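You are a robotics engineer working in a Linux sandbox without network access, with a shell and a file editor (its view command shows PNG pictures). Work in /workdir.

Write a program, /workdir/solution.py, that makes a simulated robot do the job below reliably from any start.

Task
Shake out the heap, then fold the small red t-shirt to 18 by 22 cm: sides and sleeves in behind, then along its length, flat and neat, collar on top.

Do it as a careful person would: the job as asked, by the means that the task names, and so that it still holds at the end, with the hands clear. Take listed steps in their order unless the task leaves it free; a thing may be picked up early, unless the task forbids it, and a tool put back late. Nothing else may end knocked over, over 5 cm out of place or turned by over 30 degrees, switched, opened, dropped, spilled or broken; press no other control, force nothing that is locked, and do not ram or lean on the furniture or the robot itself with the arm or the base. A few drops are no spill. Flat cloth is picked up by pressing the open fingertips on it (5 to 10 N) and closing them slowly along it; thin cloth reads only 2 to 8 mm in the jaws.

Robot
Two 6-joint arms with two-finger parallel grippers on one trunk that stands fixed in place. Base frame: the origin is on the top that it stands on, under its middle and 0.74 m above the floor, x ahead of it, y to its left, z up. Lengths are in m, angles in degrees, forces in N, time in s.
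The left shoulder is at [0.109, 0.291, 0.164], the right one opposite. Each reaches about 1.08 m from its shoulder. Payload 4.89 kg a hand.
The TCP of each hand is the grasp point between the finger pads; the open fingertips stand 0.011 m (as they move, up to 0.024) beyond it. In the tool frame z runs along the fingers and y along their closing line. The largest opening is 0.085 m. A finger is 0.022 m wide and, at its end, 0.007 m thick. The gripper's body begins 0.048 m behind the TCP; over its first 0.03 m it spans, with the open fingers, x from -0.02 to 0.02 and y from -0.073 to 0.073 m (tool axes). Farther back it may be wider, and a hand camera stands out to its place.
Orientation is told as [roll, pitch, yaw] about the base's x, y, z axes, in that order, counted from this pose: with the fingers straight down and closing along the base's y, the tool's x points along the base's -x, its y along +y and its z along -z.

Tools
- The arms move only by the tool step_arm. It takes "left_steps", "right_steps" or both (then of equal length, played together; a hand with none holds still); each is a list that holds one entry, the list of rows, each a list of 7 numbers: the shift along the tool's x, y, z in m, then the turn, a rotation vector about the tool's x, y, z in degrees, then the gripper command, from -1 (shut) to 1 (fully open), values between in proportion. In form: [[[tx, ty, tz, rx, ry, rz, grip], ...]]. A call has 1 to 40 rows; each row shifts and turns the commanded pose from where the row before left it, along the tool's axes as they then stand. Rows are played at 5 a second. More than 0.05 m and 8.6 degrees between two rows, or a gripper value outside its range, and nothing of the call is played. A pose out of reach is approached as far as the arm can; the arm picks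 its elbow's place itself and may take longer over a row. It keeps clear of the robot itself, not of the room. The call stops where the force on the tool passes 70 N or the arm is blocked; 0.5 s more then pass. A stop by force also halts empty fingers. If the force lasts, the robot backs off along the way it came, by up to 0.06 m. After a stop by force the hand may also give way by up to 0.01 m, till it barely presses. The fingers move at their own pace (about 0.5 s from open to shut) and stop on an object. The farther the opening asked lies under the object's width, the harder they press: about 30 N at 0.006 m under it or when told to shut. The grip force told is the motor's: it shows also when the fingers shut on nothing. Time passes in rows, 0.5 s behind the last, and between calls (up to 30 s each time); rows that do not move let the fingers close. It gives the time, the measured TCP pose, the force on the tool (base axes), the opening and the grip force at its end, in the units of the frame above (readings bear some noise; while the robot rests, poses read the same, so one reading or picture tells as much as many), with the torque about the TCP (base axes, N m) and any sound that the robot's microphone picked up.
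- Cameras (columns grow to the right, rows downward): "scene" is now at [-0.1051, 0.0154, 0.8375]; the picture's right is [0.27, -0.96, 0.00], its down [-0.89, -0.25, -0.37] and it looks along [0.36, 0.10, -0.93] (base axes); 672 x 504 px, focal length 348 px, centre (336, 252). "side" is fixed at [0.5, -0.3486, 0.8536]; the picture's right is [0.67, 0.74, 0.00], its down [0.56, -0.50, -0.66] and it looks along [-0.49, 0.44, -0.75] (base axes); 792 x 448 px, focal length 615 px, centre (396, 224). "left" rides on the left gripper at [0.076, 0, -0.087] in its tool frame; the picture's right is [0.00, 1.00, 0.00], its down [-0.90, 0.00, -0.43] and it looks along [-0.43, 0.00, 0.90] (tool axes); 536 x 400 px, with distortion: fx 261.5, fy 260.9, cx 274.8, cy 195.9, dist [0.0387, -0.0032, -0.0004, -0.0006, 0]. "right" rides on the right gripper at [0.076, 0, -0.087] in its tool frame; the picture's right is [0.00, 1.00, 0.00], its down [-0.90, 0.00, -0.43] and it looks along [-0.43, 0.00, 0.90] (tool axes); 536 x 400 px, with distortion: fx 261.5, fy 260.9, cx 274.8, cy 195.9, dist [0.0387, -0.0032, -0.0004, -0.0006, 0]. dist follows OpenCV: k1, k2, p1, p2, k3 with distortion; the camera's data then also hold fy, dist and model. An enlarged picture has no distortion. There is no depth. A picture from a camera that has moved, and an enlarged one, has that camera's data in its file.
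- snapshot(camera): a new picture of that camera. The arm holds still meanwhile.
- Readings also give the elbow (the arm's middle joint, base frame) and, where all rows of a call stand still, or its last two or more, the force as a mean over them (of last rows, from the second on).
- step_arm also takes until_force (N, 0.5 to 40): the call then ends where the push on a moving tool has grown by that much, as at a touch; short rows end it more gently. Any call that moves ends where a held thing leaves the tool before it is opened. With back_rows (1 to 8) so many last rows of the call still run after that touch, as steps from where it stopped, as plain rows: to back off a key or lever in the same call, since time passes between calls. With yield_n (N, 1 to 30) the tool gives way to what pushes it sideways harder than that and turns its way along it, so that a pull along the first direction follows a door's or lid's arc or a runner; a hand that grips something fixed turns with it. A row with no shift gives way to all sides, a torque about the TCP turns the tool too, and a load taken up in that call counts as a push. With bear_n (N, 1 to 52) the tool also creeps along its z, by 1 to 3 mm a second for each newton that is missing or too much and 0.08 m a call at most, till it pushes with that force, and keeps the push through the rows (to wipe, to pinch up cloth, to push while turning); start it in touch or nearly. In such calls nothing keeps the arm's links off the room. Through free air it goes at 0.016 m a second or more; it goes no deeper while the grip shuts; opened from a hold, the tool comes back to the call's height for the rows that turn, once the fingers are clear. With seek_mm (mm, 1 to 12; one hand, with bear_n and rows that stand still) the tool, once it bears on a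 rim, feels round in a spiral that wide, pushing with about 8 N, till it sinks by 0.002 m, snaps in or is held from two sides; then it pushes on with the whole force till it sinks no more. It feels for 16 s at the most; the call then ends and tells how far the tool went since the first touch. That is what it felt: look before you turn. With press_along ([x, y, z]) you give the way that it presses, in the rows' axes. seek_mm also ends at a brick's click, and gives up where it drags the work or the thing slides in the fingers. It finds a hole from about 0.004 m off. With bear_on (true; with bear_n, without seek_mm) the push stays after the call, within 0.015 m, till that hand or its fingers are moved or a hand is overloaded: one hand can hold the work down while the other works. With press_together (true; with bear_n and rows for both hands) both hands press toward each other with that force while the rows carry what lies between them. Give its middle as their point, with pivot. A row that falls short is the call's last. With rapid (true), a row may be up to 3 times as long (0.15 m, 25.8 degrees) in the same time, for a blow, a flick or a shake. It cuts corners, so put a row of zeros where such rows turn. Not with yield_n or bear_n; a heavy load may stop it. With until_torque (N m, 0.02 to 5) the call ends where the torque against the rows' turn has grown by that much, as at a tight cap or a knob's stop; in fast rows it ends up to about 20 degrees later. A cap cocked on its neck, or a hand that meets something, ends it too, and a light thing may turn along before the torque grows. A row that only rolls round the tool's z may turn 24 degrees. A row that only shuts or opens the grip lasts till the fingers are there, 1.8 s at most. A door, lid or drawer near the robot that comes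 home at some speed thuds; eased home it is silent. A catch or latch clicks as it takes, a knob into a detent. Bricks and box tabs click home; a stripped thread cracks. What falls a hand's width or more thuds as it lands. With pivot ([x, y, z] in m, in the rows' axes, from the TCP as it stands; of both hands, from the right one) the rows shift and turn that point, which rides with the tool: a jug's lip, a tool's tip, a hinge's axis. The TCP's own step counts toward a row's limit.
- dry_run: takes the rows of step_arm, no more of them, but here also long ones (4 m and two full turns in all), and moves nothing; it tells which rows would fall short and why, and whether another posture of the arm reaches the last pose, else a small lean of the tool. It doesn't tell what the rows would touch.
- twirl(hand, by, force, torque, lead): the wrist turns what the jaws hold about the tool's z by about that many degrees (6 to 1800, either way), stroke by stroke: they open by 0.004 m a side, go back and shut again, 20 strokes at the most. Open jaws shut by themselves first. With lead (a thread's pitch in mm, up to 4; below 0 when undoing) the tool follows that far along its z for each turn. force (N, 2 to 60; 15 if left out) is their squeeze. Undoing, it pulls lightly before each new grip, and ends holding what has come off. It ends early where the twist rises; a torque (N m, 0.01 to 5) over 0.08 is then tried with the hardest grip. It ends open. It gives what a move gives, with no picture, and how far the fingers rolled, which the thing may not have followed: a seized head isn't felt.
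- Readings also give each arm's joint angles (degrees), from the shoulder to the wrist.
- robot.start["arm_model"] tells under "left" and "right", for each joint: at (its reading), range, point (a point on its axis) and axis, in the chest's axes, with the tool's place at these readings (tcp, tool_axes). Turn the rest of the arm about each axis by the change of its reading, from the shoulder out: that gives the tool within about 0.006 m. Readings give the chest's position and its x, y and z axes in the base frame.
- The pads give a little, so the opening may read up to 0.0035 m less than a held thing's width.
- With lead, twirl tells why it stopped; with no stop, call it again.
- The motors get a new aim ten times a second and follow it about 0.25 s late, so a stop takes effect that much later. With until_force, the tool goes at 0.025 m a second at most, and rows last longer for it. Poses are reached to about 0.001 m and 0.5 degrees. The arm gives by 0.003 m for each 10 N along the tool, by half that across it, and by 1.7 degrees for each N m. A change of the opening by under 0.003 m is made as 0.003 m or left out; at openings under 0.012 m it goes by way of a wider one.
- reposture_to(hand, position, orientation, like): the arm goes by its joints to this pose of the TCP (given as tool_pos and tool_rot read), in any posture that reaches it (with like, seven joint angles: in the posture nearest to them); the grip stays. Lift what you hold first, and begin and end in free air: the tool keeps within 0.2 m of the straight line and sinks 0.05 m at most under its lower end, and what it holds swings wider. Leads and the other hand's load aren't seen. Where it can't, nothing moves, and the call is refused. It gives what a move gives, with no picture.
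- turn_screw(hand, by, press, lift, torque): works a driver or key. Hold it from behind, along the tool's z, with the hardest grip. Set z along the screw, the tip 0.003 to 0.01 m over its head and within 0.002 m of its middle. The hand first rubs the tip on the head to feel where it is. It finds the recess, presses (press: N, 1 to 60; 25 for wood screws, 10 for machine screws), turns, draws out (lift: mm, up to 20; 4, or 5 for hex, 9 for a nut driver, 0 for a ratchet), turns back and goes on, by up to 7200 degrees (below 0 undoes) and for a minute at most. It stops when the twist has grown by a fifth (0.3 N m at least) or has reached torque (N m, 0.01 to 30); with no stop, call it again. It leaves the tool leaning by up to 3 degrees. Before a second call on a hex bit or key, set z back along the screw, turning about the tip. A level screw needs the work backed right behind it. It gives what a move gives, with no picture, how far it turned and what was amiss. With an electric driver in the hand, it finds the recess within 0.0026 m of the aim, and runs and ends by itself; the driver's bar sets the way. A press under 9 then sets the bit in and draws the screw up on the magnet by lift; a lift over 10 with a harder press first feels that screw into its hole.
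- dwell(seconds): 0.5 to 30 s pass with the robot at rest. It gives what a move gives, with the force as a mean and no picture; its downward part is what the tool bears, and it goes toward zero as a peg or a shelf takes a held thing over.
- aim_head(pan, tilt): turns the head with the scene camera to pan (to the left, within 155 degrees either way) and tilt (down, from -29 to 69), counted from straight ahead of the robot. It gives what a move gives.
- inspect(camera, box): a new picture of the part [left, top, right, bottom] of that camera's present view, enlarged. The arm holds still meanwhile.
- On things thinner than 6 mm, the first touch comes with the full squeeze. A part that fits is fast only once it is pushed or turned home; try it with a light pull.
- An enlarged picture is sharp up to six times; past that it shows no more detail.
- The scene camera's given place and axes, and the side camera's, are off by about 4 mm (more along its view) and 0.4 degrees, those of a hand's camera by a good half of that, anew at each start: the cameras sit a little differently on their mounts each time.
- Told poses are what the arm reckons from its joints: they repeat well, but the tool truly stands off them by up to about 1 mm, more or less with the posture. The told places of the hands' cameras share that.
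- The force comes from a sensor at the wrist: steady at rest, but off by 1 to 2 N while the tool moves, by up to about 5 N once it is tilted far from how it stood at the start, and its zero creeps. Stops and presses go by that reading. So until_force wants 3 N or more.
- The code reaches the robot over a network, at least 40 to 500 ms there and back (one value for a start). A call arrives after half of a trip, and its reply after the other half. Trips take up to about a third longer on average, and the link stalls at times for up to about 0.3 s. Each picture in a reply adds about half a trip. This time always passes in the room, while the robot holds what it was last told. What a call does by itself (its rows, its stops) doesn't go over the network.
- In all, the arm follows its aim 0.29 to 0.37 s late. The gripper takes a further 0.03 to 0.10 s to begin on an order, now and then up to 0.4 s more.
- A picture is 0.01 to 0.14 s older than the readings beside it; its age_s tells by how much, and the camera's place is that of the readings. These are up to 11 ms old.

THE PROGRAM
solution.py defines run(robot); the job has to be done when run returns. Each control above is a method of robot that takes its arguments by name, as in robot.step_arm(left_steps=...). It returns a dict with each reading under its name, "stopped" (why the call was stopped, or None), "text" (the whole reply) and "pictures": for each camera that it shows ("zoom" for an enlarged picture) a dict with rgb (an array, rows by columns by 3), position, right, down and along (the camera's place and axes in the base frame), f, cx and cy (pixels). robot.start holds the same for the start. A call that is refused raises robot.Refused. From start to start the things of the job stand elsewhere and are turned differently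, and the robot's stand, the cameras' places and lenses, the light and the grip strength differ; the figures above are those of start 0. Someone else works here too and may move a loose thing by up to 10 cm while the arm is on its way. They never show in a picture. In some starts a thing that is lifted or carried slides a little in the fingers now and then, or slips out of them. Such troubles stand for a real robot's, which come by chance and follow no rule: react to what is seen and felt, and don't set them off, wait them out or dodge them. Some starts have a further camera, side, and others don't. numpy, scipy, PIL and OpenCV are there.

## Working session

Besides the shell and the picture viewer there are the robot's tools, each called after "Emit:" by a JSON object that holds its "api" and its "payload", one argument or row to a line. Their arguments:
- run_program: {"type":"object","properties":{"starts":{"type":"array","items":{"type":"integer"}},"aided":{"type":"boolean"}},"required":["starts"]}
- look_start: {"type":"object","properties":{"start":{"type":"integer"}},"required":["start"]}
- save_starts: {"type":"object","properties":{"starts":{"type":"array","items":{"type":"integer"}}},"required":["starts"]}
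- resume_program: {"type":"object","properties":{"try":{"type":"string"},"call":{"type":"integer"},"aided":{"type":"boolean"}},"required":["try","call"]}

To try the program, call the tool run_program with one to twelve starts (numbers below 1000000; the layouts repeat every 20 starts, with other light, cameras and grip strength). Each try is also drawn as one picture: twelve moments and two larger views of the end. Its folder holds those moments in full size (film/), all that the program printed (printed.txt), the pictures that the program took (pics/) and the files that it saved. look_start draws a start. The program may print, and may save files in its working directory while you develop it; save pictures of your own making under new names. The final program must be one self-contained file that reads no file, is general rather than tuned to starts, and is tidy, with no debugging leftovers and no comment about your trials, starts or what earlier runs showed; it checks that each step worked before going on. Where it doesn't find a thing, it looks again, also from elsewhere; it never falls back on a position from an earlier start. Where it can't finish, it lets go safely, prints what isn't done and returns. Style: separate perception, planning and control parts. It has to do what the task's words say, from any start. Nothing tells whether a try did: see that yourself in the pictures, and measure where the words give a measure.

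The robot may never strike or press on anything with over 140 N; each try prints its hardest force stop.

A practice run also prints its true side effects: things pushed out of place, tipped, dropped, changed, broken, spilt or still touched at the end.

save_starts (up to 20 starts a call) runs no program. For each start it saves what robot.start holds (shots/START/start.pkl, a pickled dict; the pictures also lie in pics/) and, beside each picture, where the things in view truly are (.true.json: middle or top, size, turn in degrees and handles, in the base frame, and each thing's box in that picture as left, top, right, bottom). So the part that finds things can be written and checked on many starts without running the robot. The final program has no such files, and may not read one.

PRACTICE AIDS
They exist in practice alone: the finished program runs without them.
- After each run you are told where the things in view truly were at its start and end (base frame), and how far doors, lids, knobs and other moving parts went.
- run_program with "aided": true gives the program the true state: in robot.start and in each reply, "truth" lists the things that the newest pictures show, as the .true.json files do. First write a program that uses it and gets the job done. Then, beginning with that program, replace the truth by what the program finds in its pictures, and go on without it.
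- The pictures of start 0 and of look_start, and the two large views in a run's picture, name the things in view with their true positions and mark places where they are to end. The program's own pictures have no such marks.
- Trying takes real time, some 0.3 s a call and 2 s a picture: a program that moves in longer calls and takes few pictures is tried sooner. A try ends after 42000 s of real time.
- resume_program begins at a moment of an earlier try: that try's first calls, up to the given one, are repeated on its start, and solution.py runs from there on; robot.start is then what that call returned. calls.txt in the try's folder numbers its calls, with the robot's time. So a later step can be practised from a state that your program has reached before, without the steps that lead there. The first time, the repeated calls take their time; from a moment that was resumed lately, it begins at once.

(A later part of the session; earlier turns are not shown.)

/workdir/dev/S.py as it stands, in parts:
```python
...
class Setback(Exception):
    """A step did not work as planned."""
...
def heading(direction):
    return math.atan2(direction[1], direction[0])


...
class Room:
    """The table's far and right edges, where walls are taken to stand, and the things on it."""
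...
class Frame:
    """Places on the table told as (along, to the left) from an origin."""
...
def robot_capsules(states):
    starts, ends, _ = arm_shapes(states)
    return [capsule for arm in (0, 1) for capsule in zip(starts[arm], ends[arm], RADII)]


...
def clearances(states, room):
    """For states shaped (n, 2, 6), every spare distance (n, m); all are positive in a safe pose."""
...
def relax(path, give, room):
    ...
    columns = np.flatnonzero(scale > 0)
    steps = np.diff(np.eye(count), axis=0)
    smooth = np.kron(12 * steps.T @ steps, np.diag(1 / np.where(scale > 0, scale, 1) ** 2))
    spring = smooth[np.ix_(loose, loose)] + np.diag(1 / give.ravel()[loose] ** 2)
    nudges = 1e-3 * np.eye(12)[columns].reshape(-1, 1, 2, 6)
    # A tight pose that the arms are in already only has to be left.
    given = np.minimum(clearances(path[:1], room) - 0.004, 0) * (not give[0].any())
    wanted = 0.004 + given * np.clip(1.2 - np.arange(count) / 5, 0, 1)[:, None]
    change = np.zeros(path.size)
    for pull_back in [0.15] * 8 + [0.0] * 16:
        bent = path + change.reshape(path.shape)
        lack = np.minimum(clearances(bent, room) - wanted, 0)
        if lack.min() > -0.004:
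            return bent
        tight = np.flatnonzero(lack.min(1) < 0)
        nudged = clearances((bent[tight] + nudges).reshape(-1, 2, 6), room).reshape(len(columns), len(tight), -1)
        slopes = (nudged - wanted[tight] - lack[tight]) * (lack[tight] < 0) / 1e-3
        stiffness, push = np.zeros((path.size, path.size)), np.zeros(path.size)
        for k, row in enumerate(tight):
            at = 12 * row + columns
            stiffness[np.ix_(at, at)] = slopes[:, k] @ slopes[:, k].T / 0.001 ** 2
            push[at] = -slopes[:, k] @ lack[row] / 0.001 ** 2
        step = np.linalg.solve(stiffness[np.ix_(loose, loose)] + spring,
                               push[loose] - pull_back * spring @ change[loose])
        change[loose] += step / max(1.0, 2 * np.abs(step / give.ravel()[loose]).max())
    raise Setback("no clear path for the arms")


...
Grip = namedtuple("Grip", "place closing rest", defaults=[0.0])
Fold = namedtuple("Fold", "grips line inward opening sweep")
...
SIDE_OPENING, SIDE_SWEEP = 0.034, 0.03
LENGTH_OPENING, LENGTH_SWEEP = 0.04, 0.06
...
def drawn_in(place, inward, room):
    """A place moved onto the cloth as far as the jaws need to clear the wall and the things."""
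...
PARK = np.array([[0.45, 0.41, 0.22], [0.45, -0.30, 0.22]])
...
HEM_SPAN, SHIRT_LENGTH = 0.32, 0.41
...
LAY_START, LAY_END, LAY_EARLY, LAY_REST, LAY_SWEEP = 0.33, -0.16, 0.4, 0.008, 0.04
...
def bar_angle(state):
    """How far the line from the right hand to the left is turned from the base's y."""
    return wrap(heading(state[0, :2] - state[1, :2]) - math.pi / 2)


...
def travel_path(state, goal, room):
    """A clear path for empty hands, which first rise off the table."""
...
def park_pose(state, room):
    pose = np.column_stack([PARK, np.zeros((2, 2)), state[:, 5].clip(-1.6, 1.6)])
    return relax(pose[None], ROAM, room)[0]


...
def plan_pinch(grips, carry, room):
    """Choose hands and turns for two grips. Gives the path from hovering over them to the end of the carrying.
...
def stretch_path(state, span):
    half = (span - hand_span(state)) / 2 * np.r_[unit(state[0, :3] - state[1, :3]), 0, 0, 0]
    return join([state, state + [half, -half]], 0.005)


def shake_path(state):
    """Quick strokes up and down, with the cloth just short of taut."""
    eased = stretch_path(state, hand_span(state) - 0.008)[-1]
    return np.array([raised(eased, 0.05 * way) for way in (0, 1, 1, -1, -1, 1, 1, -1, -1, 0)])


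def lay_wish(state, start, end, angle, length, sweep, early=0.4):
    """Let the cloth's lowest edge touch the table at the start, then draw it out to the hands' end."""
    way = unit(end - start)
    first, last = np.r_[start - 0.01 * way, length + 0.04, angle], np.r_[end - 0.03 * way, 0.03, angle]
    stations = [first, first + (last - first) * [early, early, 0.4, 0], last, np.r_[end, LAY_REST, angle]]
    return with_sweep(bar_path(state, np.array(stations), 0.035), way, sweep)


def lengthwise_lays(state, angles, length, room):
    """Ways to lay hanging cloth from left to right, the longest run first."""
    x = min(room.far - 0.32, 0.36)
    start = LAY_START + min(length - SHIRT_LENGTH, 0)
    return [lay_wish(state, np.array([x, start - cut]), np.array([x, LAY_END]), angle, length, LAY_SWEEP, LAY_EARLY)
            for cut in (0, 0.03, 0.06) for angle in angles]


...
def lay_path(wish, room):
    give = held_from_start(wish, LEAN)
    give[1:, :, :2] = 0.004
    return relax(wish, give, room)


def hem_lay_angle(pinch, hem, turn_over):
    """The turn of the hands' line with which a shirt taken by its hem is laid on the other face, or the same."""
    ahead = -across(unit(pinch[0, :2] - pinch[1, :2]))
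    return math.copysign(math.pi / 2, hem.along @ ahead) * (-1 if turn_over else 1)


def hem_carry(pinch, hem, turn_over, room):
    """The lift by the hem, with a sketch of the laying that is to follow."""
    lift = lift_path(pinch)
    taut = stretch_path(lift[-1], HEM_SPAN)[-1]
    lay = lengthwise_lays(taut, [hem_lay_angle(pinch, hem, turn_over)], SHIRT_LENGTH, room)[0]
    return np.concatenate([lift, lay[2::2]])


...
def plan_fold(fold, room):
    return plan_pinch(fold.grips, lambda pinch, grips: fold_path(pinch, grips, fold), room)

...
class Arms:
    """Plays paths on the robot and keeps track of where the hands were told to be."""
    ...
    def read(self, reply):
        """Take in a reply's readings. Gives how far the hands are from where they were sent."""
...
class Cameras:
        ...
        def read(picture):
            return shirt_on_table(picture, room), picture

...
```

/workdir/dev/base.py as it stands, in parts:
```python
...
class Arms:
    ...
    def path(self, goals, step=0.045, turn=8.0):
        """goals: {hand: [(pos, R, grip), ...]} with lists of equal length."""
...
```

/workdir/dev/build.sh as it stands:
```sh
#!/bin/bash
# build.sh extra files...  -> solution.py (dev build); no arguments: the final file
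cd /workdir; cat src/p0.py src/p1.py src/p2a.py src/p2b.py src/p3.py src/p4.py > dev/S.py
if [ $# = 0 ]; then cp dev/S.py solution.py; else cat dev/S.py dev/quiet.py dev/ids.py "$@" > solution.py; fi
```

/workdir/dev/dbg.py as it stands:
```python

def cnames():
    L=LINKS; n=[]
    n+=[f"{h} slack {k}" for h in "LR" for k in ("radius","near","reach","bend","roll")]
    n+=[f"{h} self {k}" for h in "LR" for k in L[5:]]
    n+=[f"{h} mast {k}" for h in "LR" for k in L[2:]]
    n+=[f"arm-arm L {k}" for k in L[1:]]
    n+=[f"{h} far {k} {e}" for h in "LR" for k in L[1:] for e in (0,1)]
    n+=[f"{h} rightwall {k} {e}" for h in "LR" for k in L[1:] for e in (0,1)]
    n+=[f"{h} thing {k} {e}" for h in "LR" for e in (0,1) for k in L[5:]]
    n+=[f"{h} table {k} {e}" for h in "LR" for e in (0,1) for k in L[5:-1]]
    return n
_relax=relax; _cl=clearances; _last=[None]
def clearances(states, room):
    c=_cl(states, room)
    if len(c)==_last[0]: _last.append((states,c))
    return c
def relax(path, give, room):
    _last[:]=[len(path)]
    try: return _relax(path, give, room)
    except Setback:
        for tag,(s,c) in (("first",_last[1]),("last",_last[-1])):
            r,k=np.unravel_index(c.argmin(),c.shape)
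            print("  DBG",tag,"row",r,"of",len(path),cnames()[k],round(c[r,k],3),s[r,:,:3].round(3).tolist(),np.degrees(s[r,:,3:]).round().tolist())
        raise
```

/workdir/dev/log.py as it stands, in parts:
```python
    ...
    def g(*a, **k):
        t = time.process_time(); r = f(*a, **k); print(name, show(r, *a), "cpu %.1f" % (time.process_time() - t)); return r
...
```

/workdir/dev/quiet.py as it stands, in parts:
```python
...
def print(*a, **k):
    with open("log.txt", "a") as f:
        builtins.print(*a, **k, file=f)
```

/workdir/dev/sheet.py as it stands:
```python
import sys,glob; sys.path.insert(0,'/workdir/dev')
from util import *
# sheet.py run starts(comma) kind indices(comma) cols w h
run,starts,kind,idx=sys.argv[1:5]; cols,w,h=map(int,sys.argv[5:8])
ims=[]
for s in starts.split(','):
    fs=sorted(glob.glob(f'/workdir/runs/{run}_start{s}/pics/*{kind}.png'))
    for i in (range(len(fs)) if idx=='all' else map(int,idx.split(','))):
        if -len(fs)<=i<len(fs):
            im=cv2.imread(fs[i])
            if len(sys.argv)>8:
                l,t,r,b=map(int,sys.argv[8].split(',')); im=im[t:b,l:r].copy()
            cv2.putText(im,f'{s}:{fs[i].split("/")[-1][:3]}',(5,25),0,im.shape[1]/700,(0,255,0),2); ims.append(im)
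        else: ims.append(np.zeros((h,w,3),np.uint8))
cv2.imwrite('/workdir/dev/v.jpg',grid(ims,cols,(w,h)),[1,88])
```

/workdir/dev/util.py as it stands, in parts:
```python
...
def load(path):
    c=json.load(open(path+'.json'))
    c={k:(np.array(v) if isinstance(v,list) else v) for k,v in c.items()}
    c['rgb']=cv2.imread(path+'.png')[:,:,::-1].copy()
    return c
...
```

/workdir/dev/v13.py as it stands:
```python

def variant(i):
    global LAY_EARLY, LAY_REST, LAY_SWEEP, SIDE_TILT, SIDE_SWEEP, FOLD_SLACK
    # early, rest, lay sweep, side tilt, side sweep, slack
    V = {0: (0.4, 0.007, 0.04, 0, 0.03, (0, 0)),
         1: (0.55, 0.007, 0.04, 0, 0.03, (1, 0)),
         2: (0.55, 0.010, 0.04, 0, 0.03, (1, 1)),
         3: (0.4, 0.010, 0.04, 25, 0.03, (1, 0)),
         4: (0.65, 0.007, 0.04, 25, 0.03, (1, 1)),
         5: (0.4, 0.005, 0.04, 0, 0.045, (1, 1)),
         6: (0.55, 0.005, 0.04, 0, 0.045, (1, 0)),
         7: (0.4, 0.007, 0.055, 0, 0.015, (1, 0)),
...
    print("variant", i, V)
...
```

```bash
         8: (0.55, 0.007, 0.055, 25, 0.015, (0, 0)),
         9: (0.65, 0.007, 0.03, 0, 0.03, (0, 0)),
         10: (0.4, 0.005, 0.03, 25, 0.045, (1, 0.5)),
         11: (0.55, 0.007, 0.04, 0, 0.015, (1, 0.5))}[i]
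    print("variant", i, V)
    LAY_EARLY, LAY_REST, LAY_SWEEP, SIDE_TILT, SIDE_SWEEP, FOLD_SLACK = V
    SIDE_TILT = math.radians(SIDE_TILT)
E
export OMP_NUM_THREADS=1; dev/build.sh dev/tap.py dev/log.py dev/v13.py; mkdir -p /tmp/m0; cd /tmp/m0; rm -f log.txt; time FACE=0 python3 /workdir/dev/mock1.py 0; grep -v "^   \|^#" log.txt | cut -c1-260
```

```text
0.50/True/0.28 0.32/True/0.41 0.50/True/0.27 0.30/True/0.36 0.30/True/0.37 0.50/True/0.28 0.32/True/0.40 0.45/True/0.28 0.30/True/0.36 0.29/True/0.37 0.50/True/0.29 0.32/True/0.42 0.46/True/0.27 0.33/True/0.40 0.46/True/0.30 0.29/True/0.37 0.50/True/0.29 0.30/True/0.37 0.29/True/0.32 0.29/True/0.38 0.51/True/0.28 0.32/True/0.40 0.33/True/0.41 0.46/True/0.29 0.30/True/0.37 0.46/True/0.29 0.30/True/0.37 0.47/True/0.27 0.32/True/0.41 0.32/True/0.42 
!! tight [ 0.118  0.015  0.516 -0.483] {'left': array([0.372, 0.241, 0.114]), 'right': array([0.234, 0.23 , 0.113])}
!! tight [ 0.107  0.014  0.503 -0.494] {'left': array([ 0.377, -0.106,  0.044]), 'right': array([ 0.237, -0.103,  0.045])}
== mock 0 clock 309.0
variant 0 (0.4, 0.007, 0.04, 0, 0.03, (0, 0))
shirt     [0.142 0.016] [0.709 0.705] len 0.170 area 0.0311 [[0.038, 0.108], [0.038, 0.108]]
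plan_pinch ([[0.13, 0.1569], [0.2439, -0.0281]], [[0.0, 0.0, -62.0], [0.0, 0.0, 88.0]], 'end', [[0.309, 0.162, 0.363], [0.349, -0.052, 0.363]], [[0.0, 0.0, -83.0], [0.0, 0.0, 67.0]], 'lean', np.float64(0.0)) cpu 0.0
cloth_shift ([0.001, 0.0], 0.975) cpu 0.0
hanging_length (np.float64(0.291), 'span', np.float64(0.444)) cpu 0.0
lay_path ([[0.492, 0.262, 0.007], [0.492, -0.182, 0.007]], [[0.0, 0.0, -94.0], [-7.0, -5.0, 56.0]], 'ymax', np.float64(0.05), 'lean', np.float64(27.0)) cpu 0.0
shirt hem    [0.203 0.032] [ 0.999 -0.046] len 0.302 area 0.0944 [[0.255, 0.229], [0.284, -0.192]]
Trying again: the hands cannot reach the places to pinch
shirt hem    [0.203 0.032] [ 0.999 -0.046] len 0.302 area 0.0944 [[0.255, 0.229], [0.284, -0.192]]
Trying again: the hands cannot reach the places to pinch
shirt hem    [0.203 0.032] [ 0.999 -0.046] len 0.302 area 0.0944 [[0.255, 0.229], [0.284, -0.192]]
Trying again: the hands cannot reach the places to pinch
shirt hem    [0.203 0.032] [ 0.999 -0.046] len 0.302 area 0.0944 [[0.255, 0.229], [0.284, -0.192]]
plan_pinch ([[0.2194, 0.1648], [0.4766, -0.1453]], [[0.0, 0.0, -44.0], [0.0, -17.0, 78.0]], 'end', [[0.34, 0.234, 0.373], [0.427, -0.159, 0.373]], [[0.0, 0.0, -71.0], [-0.0, -0.0, 61.0]], 'lean', np.float64(17.0)) cpu 0.1
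cloth_shift ([0.0, 0.0], 0.975) cpu 0.0
hanging_length (np.float64(0.429), 'span', np.float64(0.405)) cpu 0.0
lay_path ([[0.492, 0.243, 0.007], [0.492, -0.163, 0.007]], [[-0.0, 0.0, -84.0], [-4.0, -5.0, 48.0]], 'ymax', np.float64(0.05), 'lean', np.float64(35.0)) cpu 0.0
shirt hem    [0.481 0.036] [0.974 0.227] len 0.199 area 0.0522 [[0.025, 0.113], [0.025, 0.113]]
Trying again: the hands cannot reach the places to pinch
shirt hem    [0.481 0.036] [0.974 0.227] len 0.199 area 0.0522 [[0.025, 0.113], [0.025, 0.113]]
Trying again: the hands cannot reach the places to pinch
shirt hem    [0.481 0.036] [0.974 0.227] len 0.199 area 0.0522 [[0.025, 0.113], [0.025, 0.113]]
Trying again: the hands cannot reach the places to pinch
shirt hem    [0.481 0.036] [0.974 0.227] len 0.199 area 0.0522 [[0.025, 0.113], [0.025, 0.113]]
plan_pinch ([[0.5009, 0.1675], [0.5024, -0.0964]], [[0.0, 0.0, -43.0], [0.0, -15.0, 36.0]], 'end', [[0.439, 0.176, 0.339], [0.439, -0.087, 0.339]], [[0.0, 0.0, -44.0], [-1.0, -1.0, 44.0]], 'lean', np.float64(15.0)) cpu 0.1
cloth_shift ([0.001, 0.0], 0.98) cpu 0.0
hanging_length (np.float64(0.429), 'span', np.float64(0.266)) cpu 0.0
lay_path ([[0.179, -0.16, 0.007], [0.445, -0.16, 0.007]], [[0.0, 0.0, 46.0], [0.0, 1.0, 134.0]], 'ymax', np.float64(0.34), 'lean', np.float64(30.0)) cpu 0.0
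front_seam 0.05 cpu 0.0
shirt hem open  smooth [ 0.322 -0.162] [0.027 1.   ] len 0.427 area 0.1321 [[0.31, 0.212], [0.31, -0.212]]
Trying again: the hands cannot reach the places to pinch
front_seam 0.05 cpu 0.0
shirt hem open  smooth [ 0.322 -0.162] [0.027 1.   ] len 0.427 area 0.1321 [[0.31, 0.212], [0.31, -0.212]]
Trying again: the hands cannot reach the places to pinch
front_seam 0.05 cpu 0.0
shirt hem open  smooth [ 0.322 -0.162] [0.027 1.   ] len 0.427 area 0.1321 [[0.31, 0.212], [0.31, -0.212]]
Trying again: the hands cannot reach the places to pinch
front_seam 0.05 cpu 0.0
shirt hem open  smooth [ 0.322 -0.162] [0.027 1.   ] len 0.427 area 0.1321 [[0.31, 0.212], [0.31, -0.212]]
Trying again: the hands cannot reach the places to pinch
front_seam 0.05 cpu 0.0
shirt hem open  smooth [ 0.322 -0.162] [0.027 1.   ] len 0.427 area 0.1321 [[0.31, 0.212], [0.31, -0.212]]
plan_pinch ([[0.3877, 0.2478], [0.1824, -0.147]], [[0.0, 0.0, -94.0], [0.0, 9.0, 46.0]], 'end', [[0.397, 0.27, 0.363], [0.326, -0.17, 0.363]], [[0.0, 0.0, -76.0], [6.0, 4.0, 64.0]], 'lean', np.float64(21.0)) cpu 0.1
cloth_shift ([0.001, 0.0], 0.982) cpu 0.0
hanging_length (np.float64(0.429), 'span', np.float64(0.446)) cpu 0.0
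lay_path ([[0.492, 0.263, 0.007], [0.492, -0.183, 0.007]], [[0.0, 0.0, -67.0], [-11.0, -5.0, 73.0]], 'ymax', np.float64(0.05), 'lean', np.float64(46.0)) cpu 0.0
front_seam 0.0 cpu 0.0
shirt hem open down smooth [0.49  0.035] [-1.     0.001] len 0.427 area 0.1320 [[0.31, 0.211], [0.31, -0.211]]
plan_pinch ([[0.1807, -0.1613], [0.4745, -0.1067]], [[0.0, 0.0, -0.0], [0.0, 0.0, -0.0]], 'end', [[0.181, 0.03, 0.012], [0.475, -0.026, 0.01]], [[-1.0, 3.0, -0.0], [0.0, 0.0, -0.0]], 'lean', np.float64(3.0)) cpu 0.3
plan_pinch ([[0.4744, 0.1767], [0.1808, 0.2322]], [[0.0, 0.0, -0.0], [0.0, 0.0, 180.0]], 'end', [[0.474, 0.097, 0.01], [0.181, 0.042, 0.012]], [[0.0, 0.0, -0.0], [0.0, 0.0, 180.0]], 'lean', np.float64(0.0)) cpu 0.4
plan_pinch ([[0.1807, -0.1613], [0.4745, -0.1067]], [[0.0, 0.0, -0.0], [0.0, 0.0, -0.0]], 'end', [[0.181, 0.03, 0.012], [0.475, -0.026, 0.01]], [[-1.0, 3.0, -0.0], [0.0, 0.0, -0.0]], 'lean', np.float64(3.0)) cpu 0.3
cloth_shift ([0.0, 0.0], 0.948) cpu 0.0
look_for misfit 0.0008 moved [-0.  0.] turn -0.0 edges [93, 93, 93, 93, 93] [152, 152, 150, 150, 193] along [-0.001 -0.001  0.42   0.427]
plan_pinch ([[0.4744, 0.1767], [0.1797, 0.2318]], [[0.0, -0.0, -0.0], [0.0, -1.0, 180.0]], 'end', [[0.474, 0.09, 0.01], [0.179, 0.036, 0.018]], [[-0.0, -0.0, -0.0], [0.0, -0.0, 180.0]], 'lean', np.float64(1.0)) cpu 0.4
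cloth_shift ([0.001, 0.0], 0.95) cpu 0.0
look_for misfit 0.0007 moved [-0. -0.] turn 0.0 edges [94, 93, 94, 94, 94] [90, 90, 89, 89, 89] along [-0.001 -0.001  0.421  0.427]
Setback: the hands cannot reach the places to pinch
shirt     [0.336 0.125] [-0.211 -0.977] len 0.232 area 0.0776 [[0.2, -0.061], [0.202, -0.234]]
plan_pinch ([[0.0889, 0.1109], [0.4788, -0.0461]], [[0.0, 0.0, -59.0], [0.0, 0.0, -44.0]], 'end', [[0.305, 0.245, 0.396], [0.434, -0.155, 0.396]], [[0.0, 0.0, -109.0], [0.0, 0.0, -94.0]], 'lean', np.float64(0.0)) cpu 0.4
cloth_shift ([0.0, 0.0], 0.963) cpu 0.0
hanging_length (np.float64(0.429), 'span', np.float64(0.423)) cpu 0.0
lay_path ([[0.492, 0.251, 0.007], [0.491, -0.172, 0.007]], [[-0.0, 0.0, -128.0], [13.0, 2.0, -115.0]], 'ymax', np.float64(0.05), 'lean', np.float64(52.0)) cpu 0.1
front_seam 0.05 cpu 0.0
shirt hem open  smooth [0.482 0.037] [-0.999  0.054] len 0.427 area 0.1320 [[0.31, 0.21], [0.311, -0.211]]
plan_pinch ([[0.4755, 0.1784], [0.46, -0.1012]], [[0.0, 0.0, -93.0], [0.0, -0.0, -93.0]], 'end', [[0.152, -0.027, 0.122], [0.472, -0.027, 0.122]], [[1.0, 2.0, -0.0], [-2.0, -0.0, -0.0]], 'lean', np.float64(24.0)) cpu 0.2
cloth_shift ([0.0, 0.0], 0.974) cpu 0.0
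hanging_length (np.float64(0.429), 'span', np.float64(0.281)) cpu 0.0
lay_path ([[0.172, -0.16, 0.007], [0.452, -0.16, 0.007]], [[0.0, 0.0, -0.0], [-0.0, 0.0, -0.0]], 'ymax', np.float64(0.34), 'lean', np.float64(26.0)) cpu 0.0
front_seam 0.0 cpu 0.0
shirt hem open down smooth [ 0.305 -0.174] [0.009 1.   ] len 0.428 area 0.1320 [[0.312, 0.21], [0.31, -0.213]]
plan_pinch ([[0.112, 0.1384], [0.164, -0.1565]], [[0.0, 0.0, 90.0], [0.0, 8.0, 90.0]], 'end', [[0.301, 0.137, 0.012], [0.244, -0.157, 0.01]], [[0.0, 0.0, 90.0], [1.0, 1.0, 90.0]], 'lean', np.float64(20.0)) cpu 0.0
plan_pinch ([[0.5069, 0.1337], [0.4473, -0.1596]], [[0.0, 0.0, 90.0], [0.0, 0.0, 90.0]], 'end', [[0.312, 0.135, 0.012], [0.366, -0.159, 0.01]], [[0.0, 0.0, 90.0], [0.0, 0.0, 90.0]], 'lean', np.float64(0.0)) cpu 0.0
plan_pinch ([[0.112, 0.1384], [0.164, -0.1565]], [[0.0, 0.0, 90.0], [0.0, 8.0, 90.0]], 'end', [[0.301, 0.137, 0.012], [0.244, -0.157, 0.01]], [[0.0, 0.0, 90.0], [1.0, 1.0, 90.0]], 'lean', np.float64(20.0)) cpu 0.0
cloth_shift ([0.0, 0.0], 0.969) cpu 0.0
look_for misfit 0.0008 moved [0.    0.001] turn -0.2 edges [92, 92, 92, 93, 94] [154, 154, 151, 151, 194] along [-0.001 -0.     0.421  0.427]
plan_pinch ([[0.5068, 0.1338], [0.4473, -0.1597]], [[0.0, 0.0, 89.0], [0.0, 0.0, 89.0]], 'end', [[0.306, 0.136, 0.018], [0.358, -0.159, 0.01]], [[0.0, 0.0, 89.0], [0.0, 0.0, 89.0]], 'lean', np.float64(0.0)) cpu 0.0
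cloth_shift ([0.0, 0.0], 0.975) cpu 0.0
look_for misfit 0.0007 moved [-0. -0.] turn -0.1 edges [92, 92, 93, 94, 94] [90, 90, 90, 90, 90] along [-0.     0.     0.422  0.428]
plan_pinch ([[0.3761, 0.2377], [0.2401, 0.2383]], [[0.0, 6.0, -3.0], [0.0, -15.0, 1.0]], 'end', [[0.371, -0.104, 0.02], [0.235, -0.101, 0.02]], [[4.0, 13.0, -1.0], [4.0, 3.0, -1.0]], 'lean', np.float64(18.0)) cpu 0.7
cloth_shift ([0.0, 0.0], 0.973) cpu 0.0
look_for misfit 0.0014 moved [0.001 0.001] turn -0.3 edges [91, 94, 94] [90, 90, 90] along [-0.002 -0.001  0.233  0.234]
packet_size [0.1851, 0.2348, 1.0004] cpu 0.0
The shirt is folded to 17.5 by 23.5 cm
real	0m19.922s
user	0m19.746s
sys	0m0.176s
```

```bash
cd /workdir; export OMP_NUM_THREADS=1; dev/build.sh dev/tap.py dev/dbg.py dev/log.py dev/v13.py; cd /tmp/m0; rm -f log.txt; FACE=0 python3 /workdir/dev/mock1.py 0; grep -v "^   [ T]\|^#" log.txt | cut -c1-230 | awk '/^shirt hem/{n++} n==1||n==9' | grep -v first
```

```text
!! tight [ 0.118  0.015  0.516 -0.483] {'left': array([0.372, 0.241, 0.114]), 'right': array([0.234, 0.23 , 0.113])}
!! tight [ 0.107  0.014  0.503 -0.494] {'left': array([ 0.377, -0.106,  0.044]), 'right': array([ 0.237, -0.103,  0.045])}
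== mock 0 clock 309.0
shirt hem    [0.203 0.032] [ 0.999 -0.046] len 0.302 area 0.0944 [[0.255, 0.229], [0.284, -0.192]]
  DBG last row 26 of 39 R slack roll -0.087 [[0.472, 0.316, 0.429], [0.152, 0.316, 0.429]] [[-4.0, 2.0, -173.0], [-1.0, 3.0, -140.0]]
  DBG last row 26 of 39 R slack roll -0.088 [[0.472, 0.316, 0.429], [0.152, 0.316, 0.429]] [[0.0, -3.0, -0.0], [1.0, 4.0, -140.0]]
Trying again: the hands cannot reach the places to pinch
shirt hem open  smooth [ 0.322 -0.162] [0.027 1.   ] len 0.427 area 0.1321 [[0.31, 0.212], [0.31, -0.212]]
  DBG last row 32 of 45 R slack roll -0.087 [[0.472, 0.316, 0.429], [0.152, 0.316, 0.429]] [[-4.0, 2.0, -173.0], [-1.0, 3.0, -140.0]]
  DBG last row 32 of 45 R slack roll -0.088 [[0.472, 0.316, 0.429], [0.152, 0.316, 0.429]] [[0.0, -3.0, 0.0], [1.0, 4.0, -140.0]]
  DBG last row 2 of 45 L slack roll -0.08 [[0.182, -0.144, 0.0], [0.462, -0.152, 0.0]] [[0.0, -14.0, 149.0], [0.0, 1.0, 177.0]]
  DBG last row 44 of 45 L slack roll -0.078 [[0.152, -0.192, 0.007], [0.472, -0.192, 0.007]] [[-3.0, -11.0, 141.0], [-2.0, 1.0, 176.0]]
  DBG last row 44 of 45 R slack roll -0.23 [[0.152, -0.192, 0.007], [0.472, -0.192, 0.007]] [[8.0, 0.0, 158.0], [-49.0, -7.0, 340.0]]
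  DBG last row 44 of 45 L slack roll -0.392 [[0.152, -0.192, 0.007], [0.472, -0.192, 0.007]] [[7.0, 19.0, 322.0], [-16.0, 5.0, 171.0]]
  DBG last row 44 of 45 L slack roll -0.394 [[0.152, -0.192, 0.007], [0.472, -0.192, 0.007]] [[6.0, 18.0, 324.0], [17.0, 5.0, 324.0]]
Trying again: the hands cannot reach the places to pinch
front_seam 0.05 cpu 0.0
```

```bash
cd /workdir; cat > dev/t_lay.py <<'E'
import sys,time; sys.path.insert(0,'/workdir/dev')
exec(open('/workdir/dev/S.py').read())
import pickle
if len(sys.argv)>1: exec(open('/workdir/dev/dbg.py').read())
import glob,util
def room(i):
    c=util.load(sorted(glob.glob(f'/workdir/runs/009_start{i}/pics/*scene.png'))[1][:-4])
    class R: start=pickle.load(open(f'/workdir/shots/{i}/start.pkl','rb'))
    return Room(c,robot_capsules(Arms(R).state))
if __name__=='__main__':
 for i,xs in ((0,(0.312,)),(2,(0.36,))):
  R=room(i); print(R.far)
  for x in xs:
   for ang in (1,-1):
    for yl,yr in itertools.product((90,-90),repeat=2):
      out=[]
      for y0,early in ((0.27,.4),(0.30,.4),(0.32,.4),(0.33,.4),(0.35,.4),(0.33,.6)):
            st=np.array([[0.4,0.05+.158,0.52,0,0,math.radians(yl)],[0.4,0.05-.158,0.52,0,0,math.radians(yr)]])
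            w=lay_wish(st,np.array([x,y0]),np.array([x,-0.16]),ang*math.pi/2,0.41,0.04,early)
            try:
                p=lay_path(w,R); d=np.abs(p-w); out.append('%2.0f/%2.0f/%2.0f'%(np.degrees(d[:,:,3:5]).max(),np.degrees(d[:,:,5]).max(),1000*d[:,:,:2].max()))
            except Setback: out.append('   --   ')
      print(x,'%2d %3d %3d'%(ang,yl,yr),out)
E
OMP_NUM_THREADS=1 python3 dev/t_lay.py
```

```text
0.6320000000000008
0.312  1  90  90 ['   --   ', '   --   ', '   --   ', '   --   ', '   --   ', '   --   ']
0.312  1  90 -90 ['   --   ', '   --   ', '   --   ', '   --   ', '   --   ', '   --   ']
0.312  1 -90  90 ['19/ 2/ 1', '23/ 2/ 1', '26/ 2/ 1', '27/ 2/ 1', '30/ 2/ 2', '27/ 2/ 1']
0.312  1 -90 -90 ['19/ 0/ 0', '23/ 0/ 0', '26/ 0/ 0', '27/ 0/ 0', '30/ 0/ 2', '27/ 0/ 0']
0.312 -1  90  90 ['33/14/18', '33/14/18', '28/14/18', '28/14/18', '26/14/18', '34/14/18']
0.312 -1  90 -90 ['   --   ', '   --   ', '   --   ', '   --   ', '   --   ', '   --   ']
0.312 -1 -90  90 ['25/14/18', '28/14/18', '32/14/18', '31/15/18', '33/21/18', '26/14/18']
0.312 -1 -90 -90 ['   --   ', '   --   ', '   --   ', '   --   ', '   --   ', '   --   ']
0.6720000000000008
0.36  1  90  90 ['   --   ', '   --   ', '   --   ', '   --   ', '   --   ', '   --   ']
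0.36  1  90 -90 ['   --   ', '   --   ', '   --   ', '   --   ', '   --   ', '   --   ']
0.36  1 -90  90 ['22/ 6/ 2', '26/ 6/ 2', '29/ 6/ 2', '30/ 6/ 2', '33/ 6/ 2', '30/ 6/ 2']
0.36  1 -90 -90 ['22/ 0/ 0', '26/ 0/ 0', '29/ 0/ 0', '30/ 0/ 0', '33/ 0/ 0', '30/ 0/ 0']
0.36 -1  90  90 ['20/ 0/ 0', '26/ 3/ 4', '36/ 5/ 4', '21/ 5/ 2', '21/ 3/ 1', '22/ 5/ 2']
0.36 -1  90 -90 ['   --   ', '   --   ', '   --   ', '   --   ', '   --   ', '   --   ']
0.36 -1 -90  90 ['22/ 2/ 0', '23/10/ 5', '36/14/ 7', '35/15/ 6', '23/16/ 6', '45/15/ 7']
0.36 -1 -90 -90 ['   --   ', '   --   ', '   --   ', '   --   ', '   --   ', '   --   ']
```

```bash
cd /workdir; cat > /tmp/t1.py <<'E'
import sys; sys.argv=['x','1']; __name__='x'
exec(open('/workdir/dev/t_lay.py').read())
R=room(0)
for x,y1,sw in ((0.312,-0.16,0.04),(0.312,-0.16,0.0),(0.33,-0.16,0.04),(0.312,-0.14,0.04)):
  st=np.array([[0.4,0.05+.158,0.52,0,0,math.radians(90)],[0.4,0.05-.158,0.52,0,0,math.radians(90)]])
  w=lay_wish(st,np.array([x,0.33]),np.array([x,y1]),-math.pi/2,0.41,sw,0.4)
  p=lay_path(w,R); c=_cl(w,R); print(x,y1,sw)
  for r in list(range(0,len(w)-8,3))+list(range(len(w)-8,len(w),2)):
    k=c[r].argmin(); print(r,w[r,1,:3].round(3),cnames()[k],c[r,k].round(3),(1000*(p-w)[r,:,:2]).round().tolist(),np.degrees((p-w)[r,:,3:]).round().tolist())
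E
OMP_NUM_THREADS=1 python3 /tmp/t1.py
```

```text
0.312 -0.16 0.04
0 [ 0.4   -0.108  0.52 ] R rightwall elbow 0 0.046 [[0.0, 0.0], [0.0, 0.0]] [[0.0, 0.0, 0.0], [0.0, 0.0, 0.0]]
3 [ 0.338 -0.047  0.507] R rightwall elbow 0 0.043 [[-0.0, -0.0], [0.0, 0.0]] [[0.0, -1.0, 0.0], [-0.0, -1.0, 0.0]]
6 [0.279 0.027 0.494] R rightwall elbow 0 0.063 [[-0.0, -0.0], [0.0, 0.0]] [[1.0, -2.0, 0.0], [-1.0, -2.0, 0.0]]
9 [0.228 0.113 0.481] R slack reach 0.053 [[-0.0, -0.0], [0.0, 0.0]] [[2.0, -5.0, 0.0], [-3.0, -6.0, 1.0]]
12 [0.188 0.207 0.467] arm-arm L elbow -0.002 [[-0.0, -0.0], [0.0, 0.0]] [[4.0, -11.0, 0.0], [-8.0, -14.0, 2.0]]
15 [0.16  0.306 0.454] arm-arm L elbow -0.058 [[-0.0, -0.0], [1.0, 0.0]] [[18.0, -23.0, 0.0], [0.0, -28.0, 4.0]]
18 [0.154 0.293 0.408] arm-arm L elbow -0.029 [[-0.0, -0.0], [1.0, -2.0]] [[1.0, -12.0, 0.0], [-0.0, -11.0, 3.0]]
21 [0.154 0.222 0.345] arm-arm L upper arm 0.004 [[0.0, -0.0], [1.0, -1.0]] [[1.0, -2.0, 0.0], [1.0, 1.0, 1.0]]
24 [0.154 0.152 0.282] arm-arm L elbow 0.041 [[0.0, -0.0], [0.0, -0.0]] [[0.0, -1.0, 0.0], [0.0, 1.0, 1.0]]
27 [0.154 0.075 0.213] R rightwall elbow 0 0.049 [[0.0, -0.0], [0.0, 0.0]] [[0.0, -0.0, 0.0], [-0.0, 2.0, 0.0]]
30 [ 0.154 -0.002  0.145] R rightwall elbow 0 0.004 [[0.0, -0.0], [1.0, 1.0]] [[0.0, -0.0, 0.0], [-1.0, 4.0, -0.0]]
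33 [ 0.154 -0.079  0.076] R rightwall elbow 0 -0.024 [[0.0, -0.0], [2.0, 2.0]] [[0.0, -0.0, 0.0], [-4.0, 9.0, -1.0]]
35 [ 0.154 -0.13   0.03 ] R rightwall elbow 0 -0.029 [[0.0, -0.0], [3.0, 3.0]] [[0.0, -0.0, 0.0], [-3.0, 13.0, -2.0]]
37 [ 0.154 -0.16   0.008] R rightwall elbow 0 -0.03 [[0.0, -0.0], [5.0, 5.0]] [[0.0, -0.0, 0.0], [4.0, 17.0, -4.0]]
39 [ 0.154 -0.176  0.008] R rightwall elbow 0 -0.041 [[0.0, -0.0], [10.0, 9.0]] [[0.0, -0.0, 0.0], [10.0, 18.0, -8.0]]
41 [ 0.154 -0.192  0.008] R rightwall elbow 0 -0.051 [[0.0, -0.0], [15.0, 14.0]] [[0.0, -0.0, 0.0], [7.0, 17.0, -12.0]]
0.312 -0.16 0.0
0 [ 0.4   -0.108  0.52 ] R rightwall elbow 0 0.046 [[0.0, 0.0], [0.0, 0.0]] [[0.0, 0.0, 0.0], [0.0, 0.0, 0.0]]
3 [ 0.338 -0.047  0.507] R rightwall elbow 0 0.043 [[-0.0, -0.0], [0.0, 0.0]] [[0.0, -1.0, 0.0], [-0.0, -1.0, 0.0]]
6 [0.279 0.027 0.494] R rightwall elbow 0 0.063 [[-0.0, -0.0], [0.0, 0.0]] [[1.0, -2.0, 0.0], [-1.0, -2.0, 0.0]]
9 [0.228 0.113 0.481] R slack reach 0.053 [[-0.0, -0.0], [0.0, 0.0]] [[2.0, -4.0, 0.0], [-3.0, -5.0, 1.0]]
12 [0.188 0.207 0.467] arm-arm L elbow -0.002 [[-0.0, -0.0], [0.0, 0.0]] [[5.0, -11.0, 0.0], [-8.0, -13.0, 2.0]]
15 [0.16  0.306 0.454] arm-arm L elbow -0.058 [[-0.0, -0.0], [0.0, 0.0]] [[14.0, -23.0, 0.0], [0.0, -28.0, 5.0]]
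18 [0.154 0.293 0.408] arm-arm L elbow -0.029 [[-0.0, -0.0], [1.0, -1.0]] [[3.0, -12.0, 0.0], [-0.0, -11.0, 4.0]]
21 [0.154 0.222 0.345] arm-arm L upper arm 0.004 [[-0.0, -0.0], [1.0, -0.0]] [[1.0, -2.0, 0.0], [1.0, 0.0, 1.0]]
24 [0.154 0.152 0.282] arm-arm L elbow 0.041 [[-0.0, -0.0], [0.0, -0.0]] [[1.0, -1.0, 0.0], [-0.0, 0.0, 1.0]]
27 [0.154 0.075 0.213] R rightwall elbow 0 0.049 [[-0.0, -0.0], [0.0, -0.0]] [[0.0, -0.0, 0.0], [-1.0, 1.0, 0.0]]
30 [ 0.154 -0.002  0.145] R rightwall elbow 0 0.004 [[-0.0, -0.0], [0.0, -0.0]] [[0.0, -0.0, 0.0], [-2.0, 1.0, 0.0]]
33 [ 0.154 -0.079  0.076] R rightwall elbow 0 -0.024 [[-0.0, -0.0], [0.0, 0.0]] [[0.0, -0.0, 0.0], [-7.0, 3.0, 0.0]]
35 [ 0.154 -0.13   0.03 ] R rightwall elbow 0 -0.029 [[-0.0, -0.0], [0.0, 0.0]] [[0.0, -0.0, 0.0], [-9.0, 4.0, 0.0]]
37 [ 0.154 -0.16   0.008] R rightwall elbow 0 -0.03 [[-0.0, -0.0], [0.0, 0.0]] [[0.0, -0.0, 0.0], [-10.0, 5.0, 0.0]]
39 [ 0.154 -0.16   0.008] R rightwall elbow 0 -0.03 [[-0.0, -0.0], [0.0, 0.0]] [[0.0, -0.0, 0.0], [-10.0, 5.0, 0.0]]
41 [ 0.154 -0.16   0.008] R rightwall elbow 0 -0.03 [[-0.0, -0.0], [0.0, 0.0]] [[0.0, -0.0, 0.0], [-10.0, 5.0, 0.0]]
  DBG first row 16 of 43 R slack reach -0.073 [[0.488, 0.34, 0.45], [0.172, 0.34, 0.45]] [[0.0, 0.0, 0.0], [0.0, 0.0, 0.0]]
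  DBG last row 17 of 43 arm-arm L elbow -0.002 [[0.488, 0.316, 0.429], [0.173, 0.314, 0.429]] [[1.0, -15.0, 0.0], [2.0, -18.0, 5.0]]Traceback (most recent call last):
  File "/tmp/t1.py", line 7, in <module>
    p=lay_path(w,R); c=_cl(w,R); print(x,y1,sw)
  File "<string>", line 736, in lay_path
  File "<string>", line 20, in relax
  File "<string>", line 476, in relax
x.Setback: no clear path for the arms
```

```bash
cd /workdir; python3 dev/sheet.py 010 0,1,2,5,6,10 scene 1 3 640 480; grep -h "^room" runs/010_start*/log.txt runs/009_start*/log.txt | tr '\n' ' '
```

```text
room 0.6320000000000008 -0.5319999999999998 room 0.6720000000000008 -0.5279999999999998 room 0.7320000000000009 -0.51 room 0.6600000000000008 -0.5239999999999998 room 0.6720000000000008 -0.5239999999999998 room 0.6800000000000008 -0.5239999999999998 room 0.6680000000000008 -0.5359999999999998 room 0.6640000000000008 -0.5319999999999998 room 0.6200000000000008 -0.5319999999999998 room 0.6760000000000008 -0.5359999999999998 room 0.6240000000000008 -0.5359999999999998 room 0.6680000000000008 -0.5319999999999998 room 0.6320000000000008 -0.5319999999999998 room 0.6720000000000008 -0.5279999999999998 room 0.7320000000000009 -0.51 room 0.6600000000000008 -0.5239999999999998 room 0.6720000000000008 -0.5239999999999998 room 0.6800000000000008 -0.5239999999999998 room 0.6680000000000008 -0.5359999999999998 room 0.6640000000000008 -0.5319999999999998 room 0.6200000000000008 -0.5319999999999998 room 0.6760000000000008 -0.5359999999999998 room 0.6240000000000008 -0.5359999999999998 room 0.6680000000000008 -0.5319999999999998 
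```

View /workdir/dev/v.jpg

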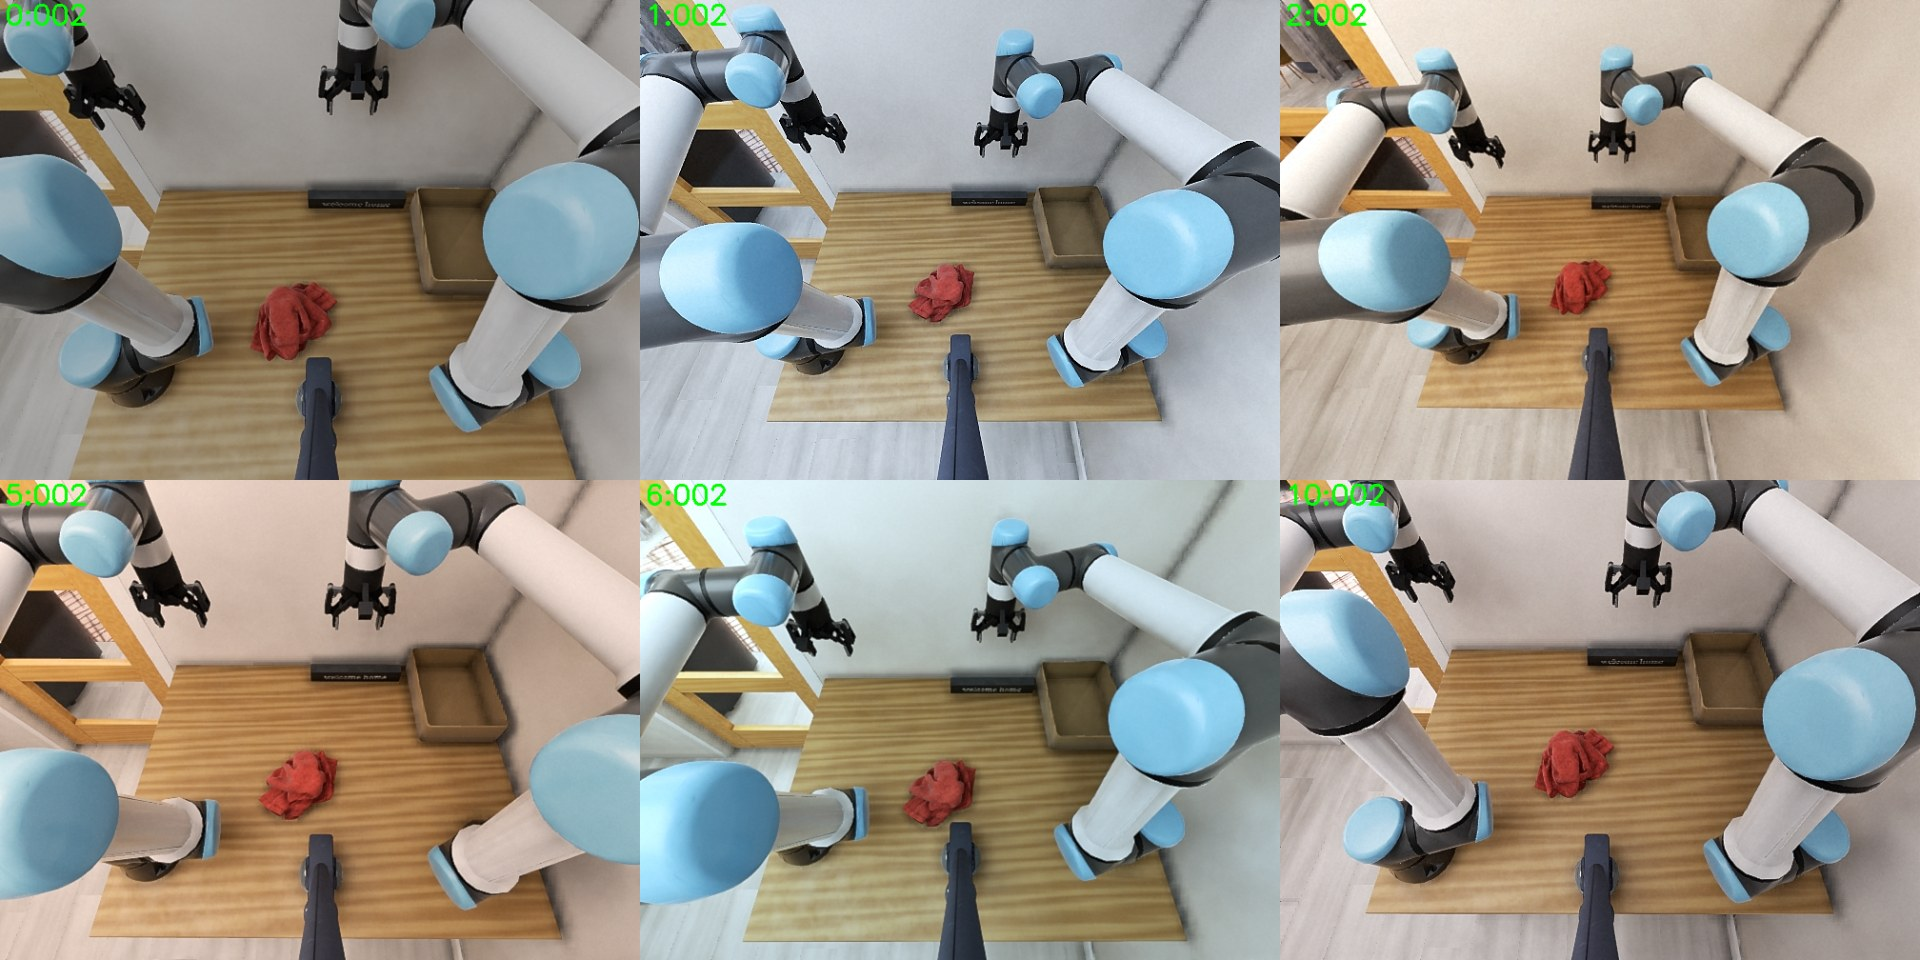

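```bash
cd /workdir; python3 - <<'E'
p='/workdir/src/p2a.py'; s=open(p).read()
a=s.index('    change = np.zeros(path.size)\n'); b=s.index('    raise Setback("no clear path')
s=s[:a]+'''    change = np.zeros(path.size)
    for pull_back in [0.15] * 8 + [0.0] * 14:
        bent = path + change.reshape(path.shape)
        now = clearances(bent, room)
        if (now - wanted).min() > -0.004:
            return bent
        rows, kinds = np.nonzero(now - wanted < 0.012)
        tight, place = np.unique(rows, return_inverse=True)
        nudged = clearances((bent[tight] + nudges).reshape(-1, 2, 6), room).reshape(len(columns), len(tight), -1)
        slopes = np.zeros((len(rows), path.size))
        np.put_along_axis(slopes, 12 * rows[:, None] + columns, (nudged - now[tight])[:, place, kinds].T / 1e-3, 1)
        slopes, spare = slopes[:, loose] / 0.001, (now - wanted)[rows, kinds] / 0.001
        step = np.zeros(len(loose))
        for _ in range(4):
            bears = spare + slopes @ step < 0.05
            step = np.linalg.solve(slopes[bears].T @ slopes[bears] + spring,
                                   -slopes[bears].T @ spare[bears] - pull_back * spring @ change[loose])
        change[loose] += step / max(1.0, 2 * np.abs(step / give.ravel()[loose]).max())
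'''+s[b:]
open(p,'w').write(s)
E
cat > dev/t_mc.py <<'E'
import sys,time; sys.path.insert(0,'/workdir/dev')
exec(open('/workdir/dev/S.py').read())
import pickle,glob,util,collections
from multiprocessing import Pool
DBG=len(sys.argv)>3
if DBG: exec(open('/workdir/dev/dbg.py').read())
def room(i):
    c=util.load(sorted(glob.glob(f'/workdir/runs/009_start{i}/pics/*scene.png'))[1][:-4])
    class R: start=pickle.load(open(f'/workdir/shots/{i}/start.pkl','rb'))
    return Room(c,robot_capsules(Arms(R).state))
RO={i:room(i) for i in (0,6,2,10)}
PK=np.column_stack([PARK,np.zeros((2,3))])
def one(a):
    kind,seed=a; g=np.random.default_rng(seed); i=(0,6,2,10)[seed%4]; R=RO[i]; U=g.uniform
    x=min(R.far-0.32,0.36)+U(-0.02,0.02); th=U(-0.08,0.08)
    body=Frame(np.array([x,LAY_END+U(-0.04,0.0)]),np.array([-math.sin(th),math.cos(th)]))
    body=Frame(body.origin-0.2*body.along+[0,0.2],body.along); stage='plan'; t=time.process_time()
    pk=PK.copy(); pk[:,5]=g.choice([-1.57,0,1.57],2); pk=park_pose(pk,R)
    try:
        if kind[0]=='H':
            if kind=='HB': th=U(-0.15,0.15); body=Frame(np.array([min(R.far-0.14,0.53)-U(0.22,0.29),U(0,0.07)]),np.array([math.cos(th),math.sin(th)]))
            turn=kind!='Hs'
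            grips=[Grip(body.place(0.014,s*0.142),heading(body.along)) for s in (1,-1)]
            p=plan_pinch(grips,lambda p,_: hem_carry(p,body,turn,R),R); stage='lay'
            top=p[np.argmax(p[:,0,2])]; st=shake_path(stretch_path(top,U(0.29,0.335))[-1])[-1]
            if clearances(shake_path(st),R).min()<-0.004: stage='shake'; raise Setback()
            for cut,w in enumerate(lengthwise_lays(st,[hem_lay_angle(p[1],body,turn)],SHIRT_LENGTH,R)):
                try: q=lay_path(w,R); break
                except Setback: q=None
            if q is None: raise Setback()
            info=(np.degrees(np.abs(p[1,:,3:5]).max()),np.degrees(np.abs(q-w)[:-5,:,3:5].max()),np.degrees(np.abs(q-w)[-6,:,3:].max()),1000*np.abs(q-w)[:-5,:,:2].max(),cut,np.degrees(bar_angle(q[-6])))
        else:
            if kind[0]=='S':
                s=1 if kind=='Sn' else -1; out=s*body.left
                grips=[Grip(drawn_in(body.place(a,s*l),-out,R),heading(out),0.012) for a,l in ((U(0.29,0.34),U(0.19,0.235)),(0.016,0.144))]
                f=Fold(grips,body.place(0,s*0.093),-out,SIDE_OPENING,SIDE_SWEEP)
            else:
                L=U(0.40,0.42); f=Fold([Grip(body.place(L,s*0.068),heading(body.along),0.02) for s in (1,-1)],body.place(0.232,0),-body.along,LENGTH_OPENING,LENGTH_SWEEP)
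            q=p=plan_fold(f,R)
            info=(np.degrees(np.abs(p[1,:,3:5]).max()),np.degrees(np.abs(p[:,:,3:5]).max()),np.degrees(np.abs(p[-6,:,3:5]).max()),0,0,np.degrees(bar_angle(p[1])))
        sh=np.r_[U(-.01,.01,2),0,0,0,0]
        stage='come'; travel_path(pk,p[0],R); stage='go'; e=q[-1]+sh*(kind[0]!='H'); travel_path(e,park_pose(e,R),R)
        return 'ok',i,seed,(*info,time.process_time()-t)
    except Setback: return stage,i,seed,None
if __name__=='__main__':
  if DBG: print(one((sys.argv[1],int(sys.argv[2])))); sys.exit()
  with Pool(2) as P:
    for kind in sys.argv[1].split(','):
        r=P.map(one,[(kind,s) for s in range(int(sys.argv[2]))]); I=np.array([x[3] for x in r if x[3]])
        print(kind,dict(collections.Counter(x[0] for x in r)),[x[:3] for x in r if x[0]!='ok'][:10]); np.set_printoptions(suppress=True)
        print('    pinch lean, lean, end lean, dev, cut, bar, cpu: mean',I.mean(0).round(1),'max',I.max(0).round(1),flush=True)
E
export OMP_NUM_THREADS=1; dev/build.sh x 2>/dev/null; time python3 dev/t_mc.py HB,Hf,Hs,Sn,Sf,L 60
```

```text
HB {'ok': 60} []
    pinch lean, lean, end lean, dev, cut, bar, cpu: mean [  1.4  16.3   9.2   0.1   0.  -90.    0.5] max [  6.2  16.5  16.3   0.2   0.  -90.    0.6]
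Hf {'ok': 60} []
    pinch lean, lean, end lean, dev, cut, bar, cpu: mean [10.8 30.9  6.6  0.2  0.   6.   1.8] max [18.3 35.5 12.3  0.5  0.  90.   1.9]
Hs {'ok': 60} []
    pinch lean, lean, end lean, dev, cut, bar, cpu: mean [ 0.  28.3  1.   0.1  0.  90.   1. ] max [ 1.3 30.6  2.2  0.2  0.  90.   1.1]
Sn {'ok': 60} []
    pinch lean, lean, end lean, dev, cut, bar, cpu: mean [ 9.  20.2  0.8  0.   0.  13.2  0.1] max [14.  26.6  3.1  0.   0.  20.9  0.2]
Sf {'ok': 60} []
    pinch lean, lean, end lean, dev, cut, bar, cpu: mean [  0.    0.    0.    0.    0.  -12.9   0. ] max [ 0.   0.   0.   0.   0.  -5.9  0. ]
L {'ok': 60} []
    pinch lean, lean, end lean, dev, cut, bar, cpu: mean [ 7.2 10.7  7.2  0.   0.  54.2  0.5] max [14.1 15.6  8.9  0.   0.  94.1  0.6]
real	1m59.237s
user	3m46.902s
sys	0m0.124s
```

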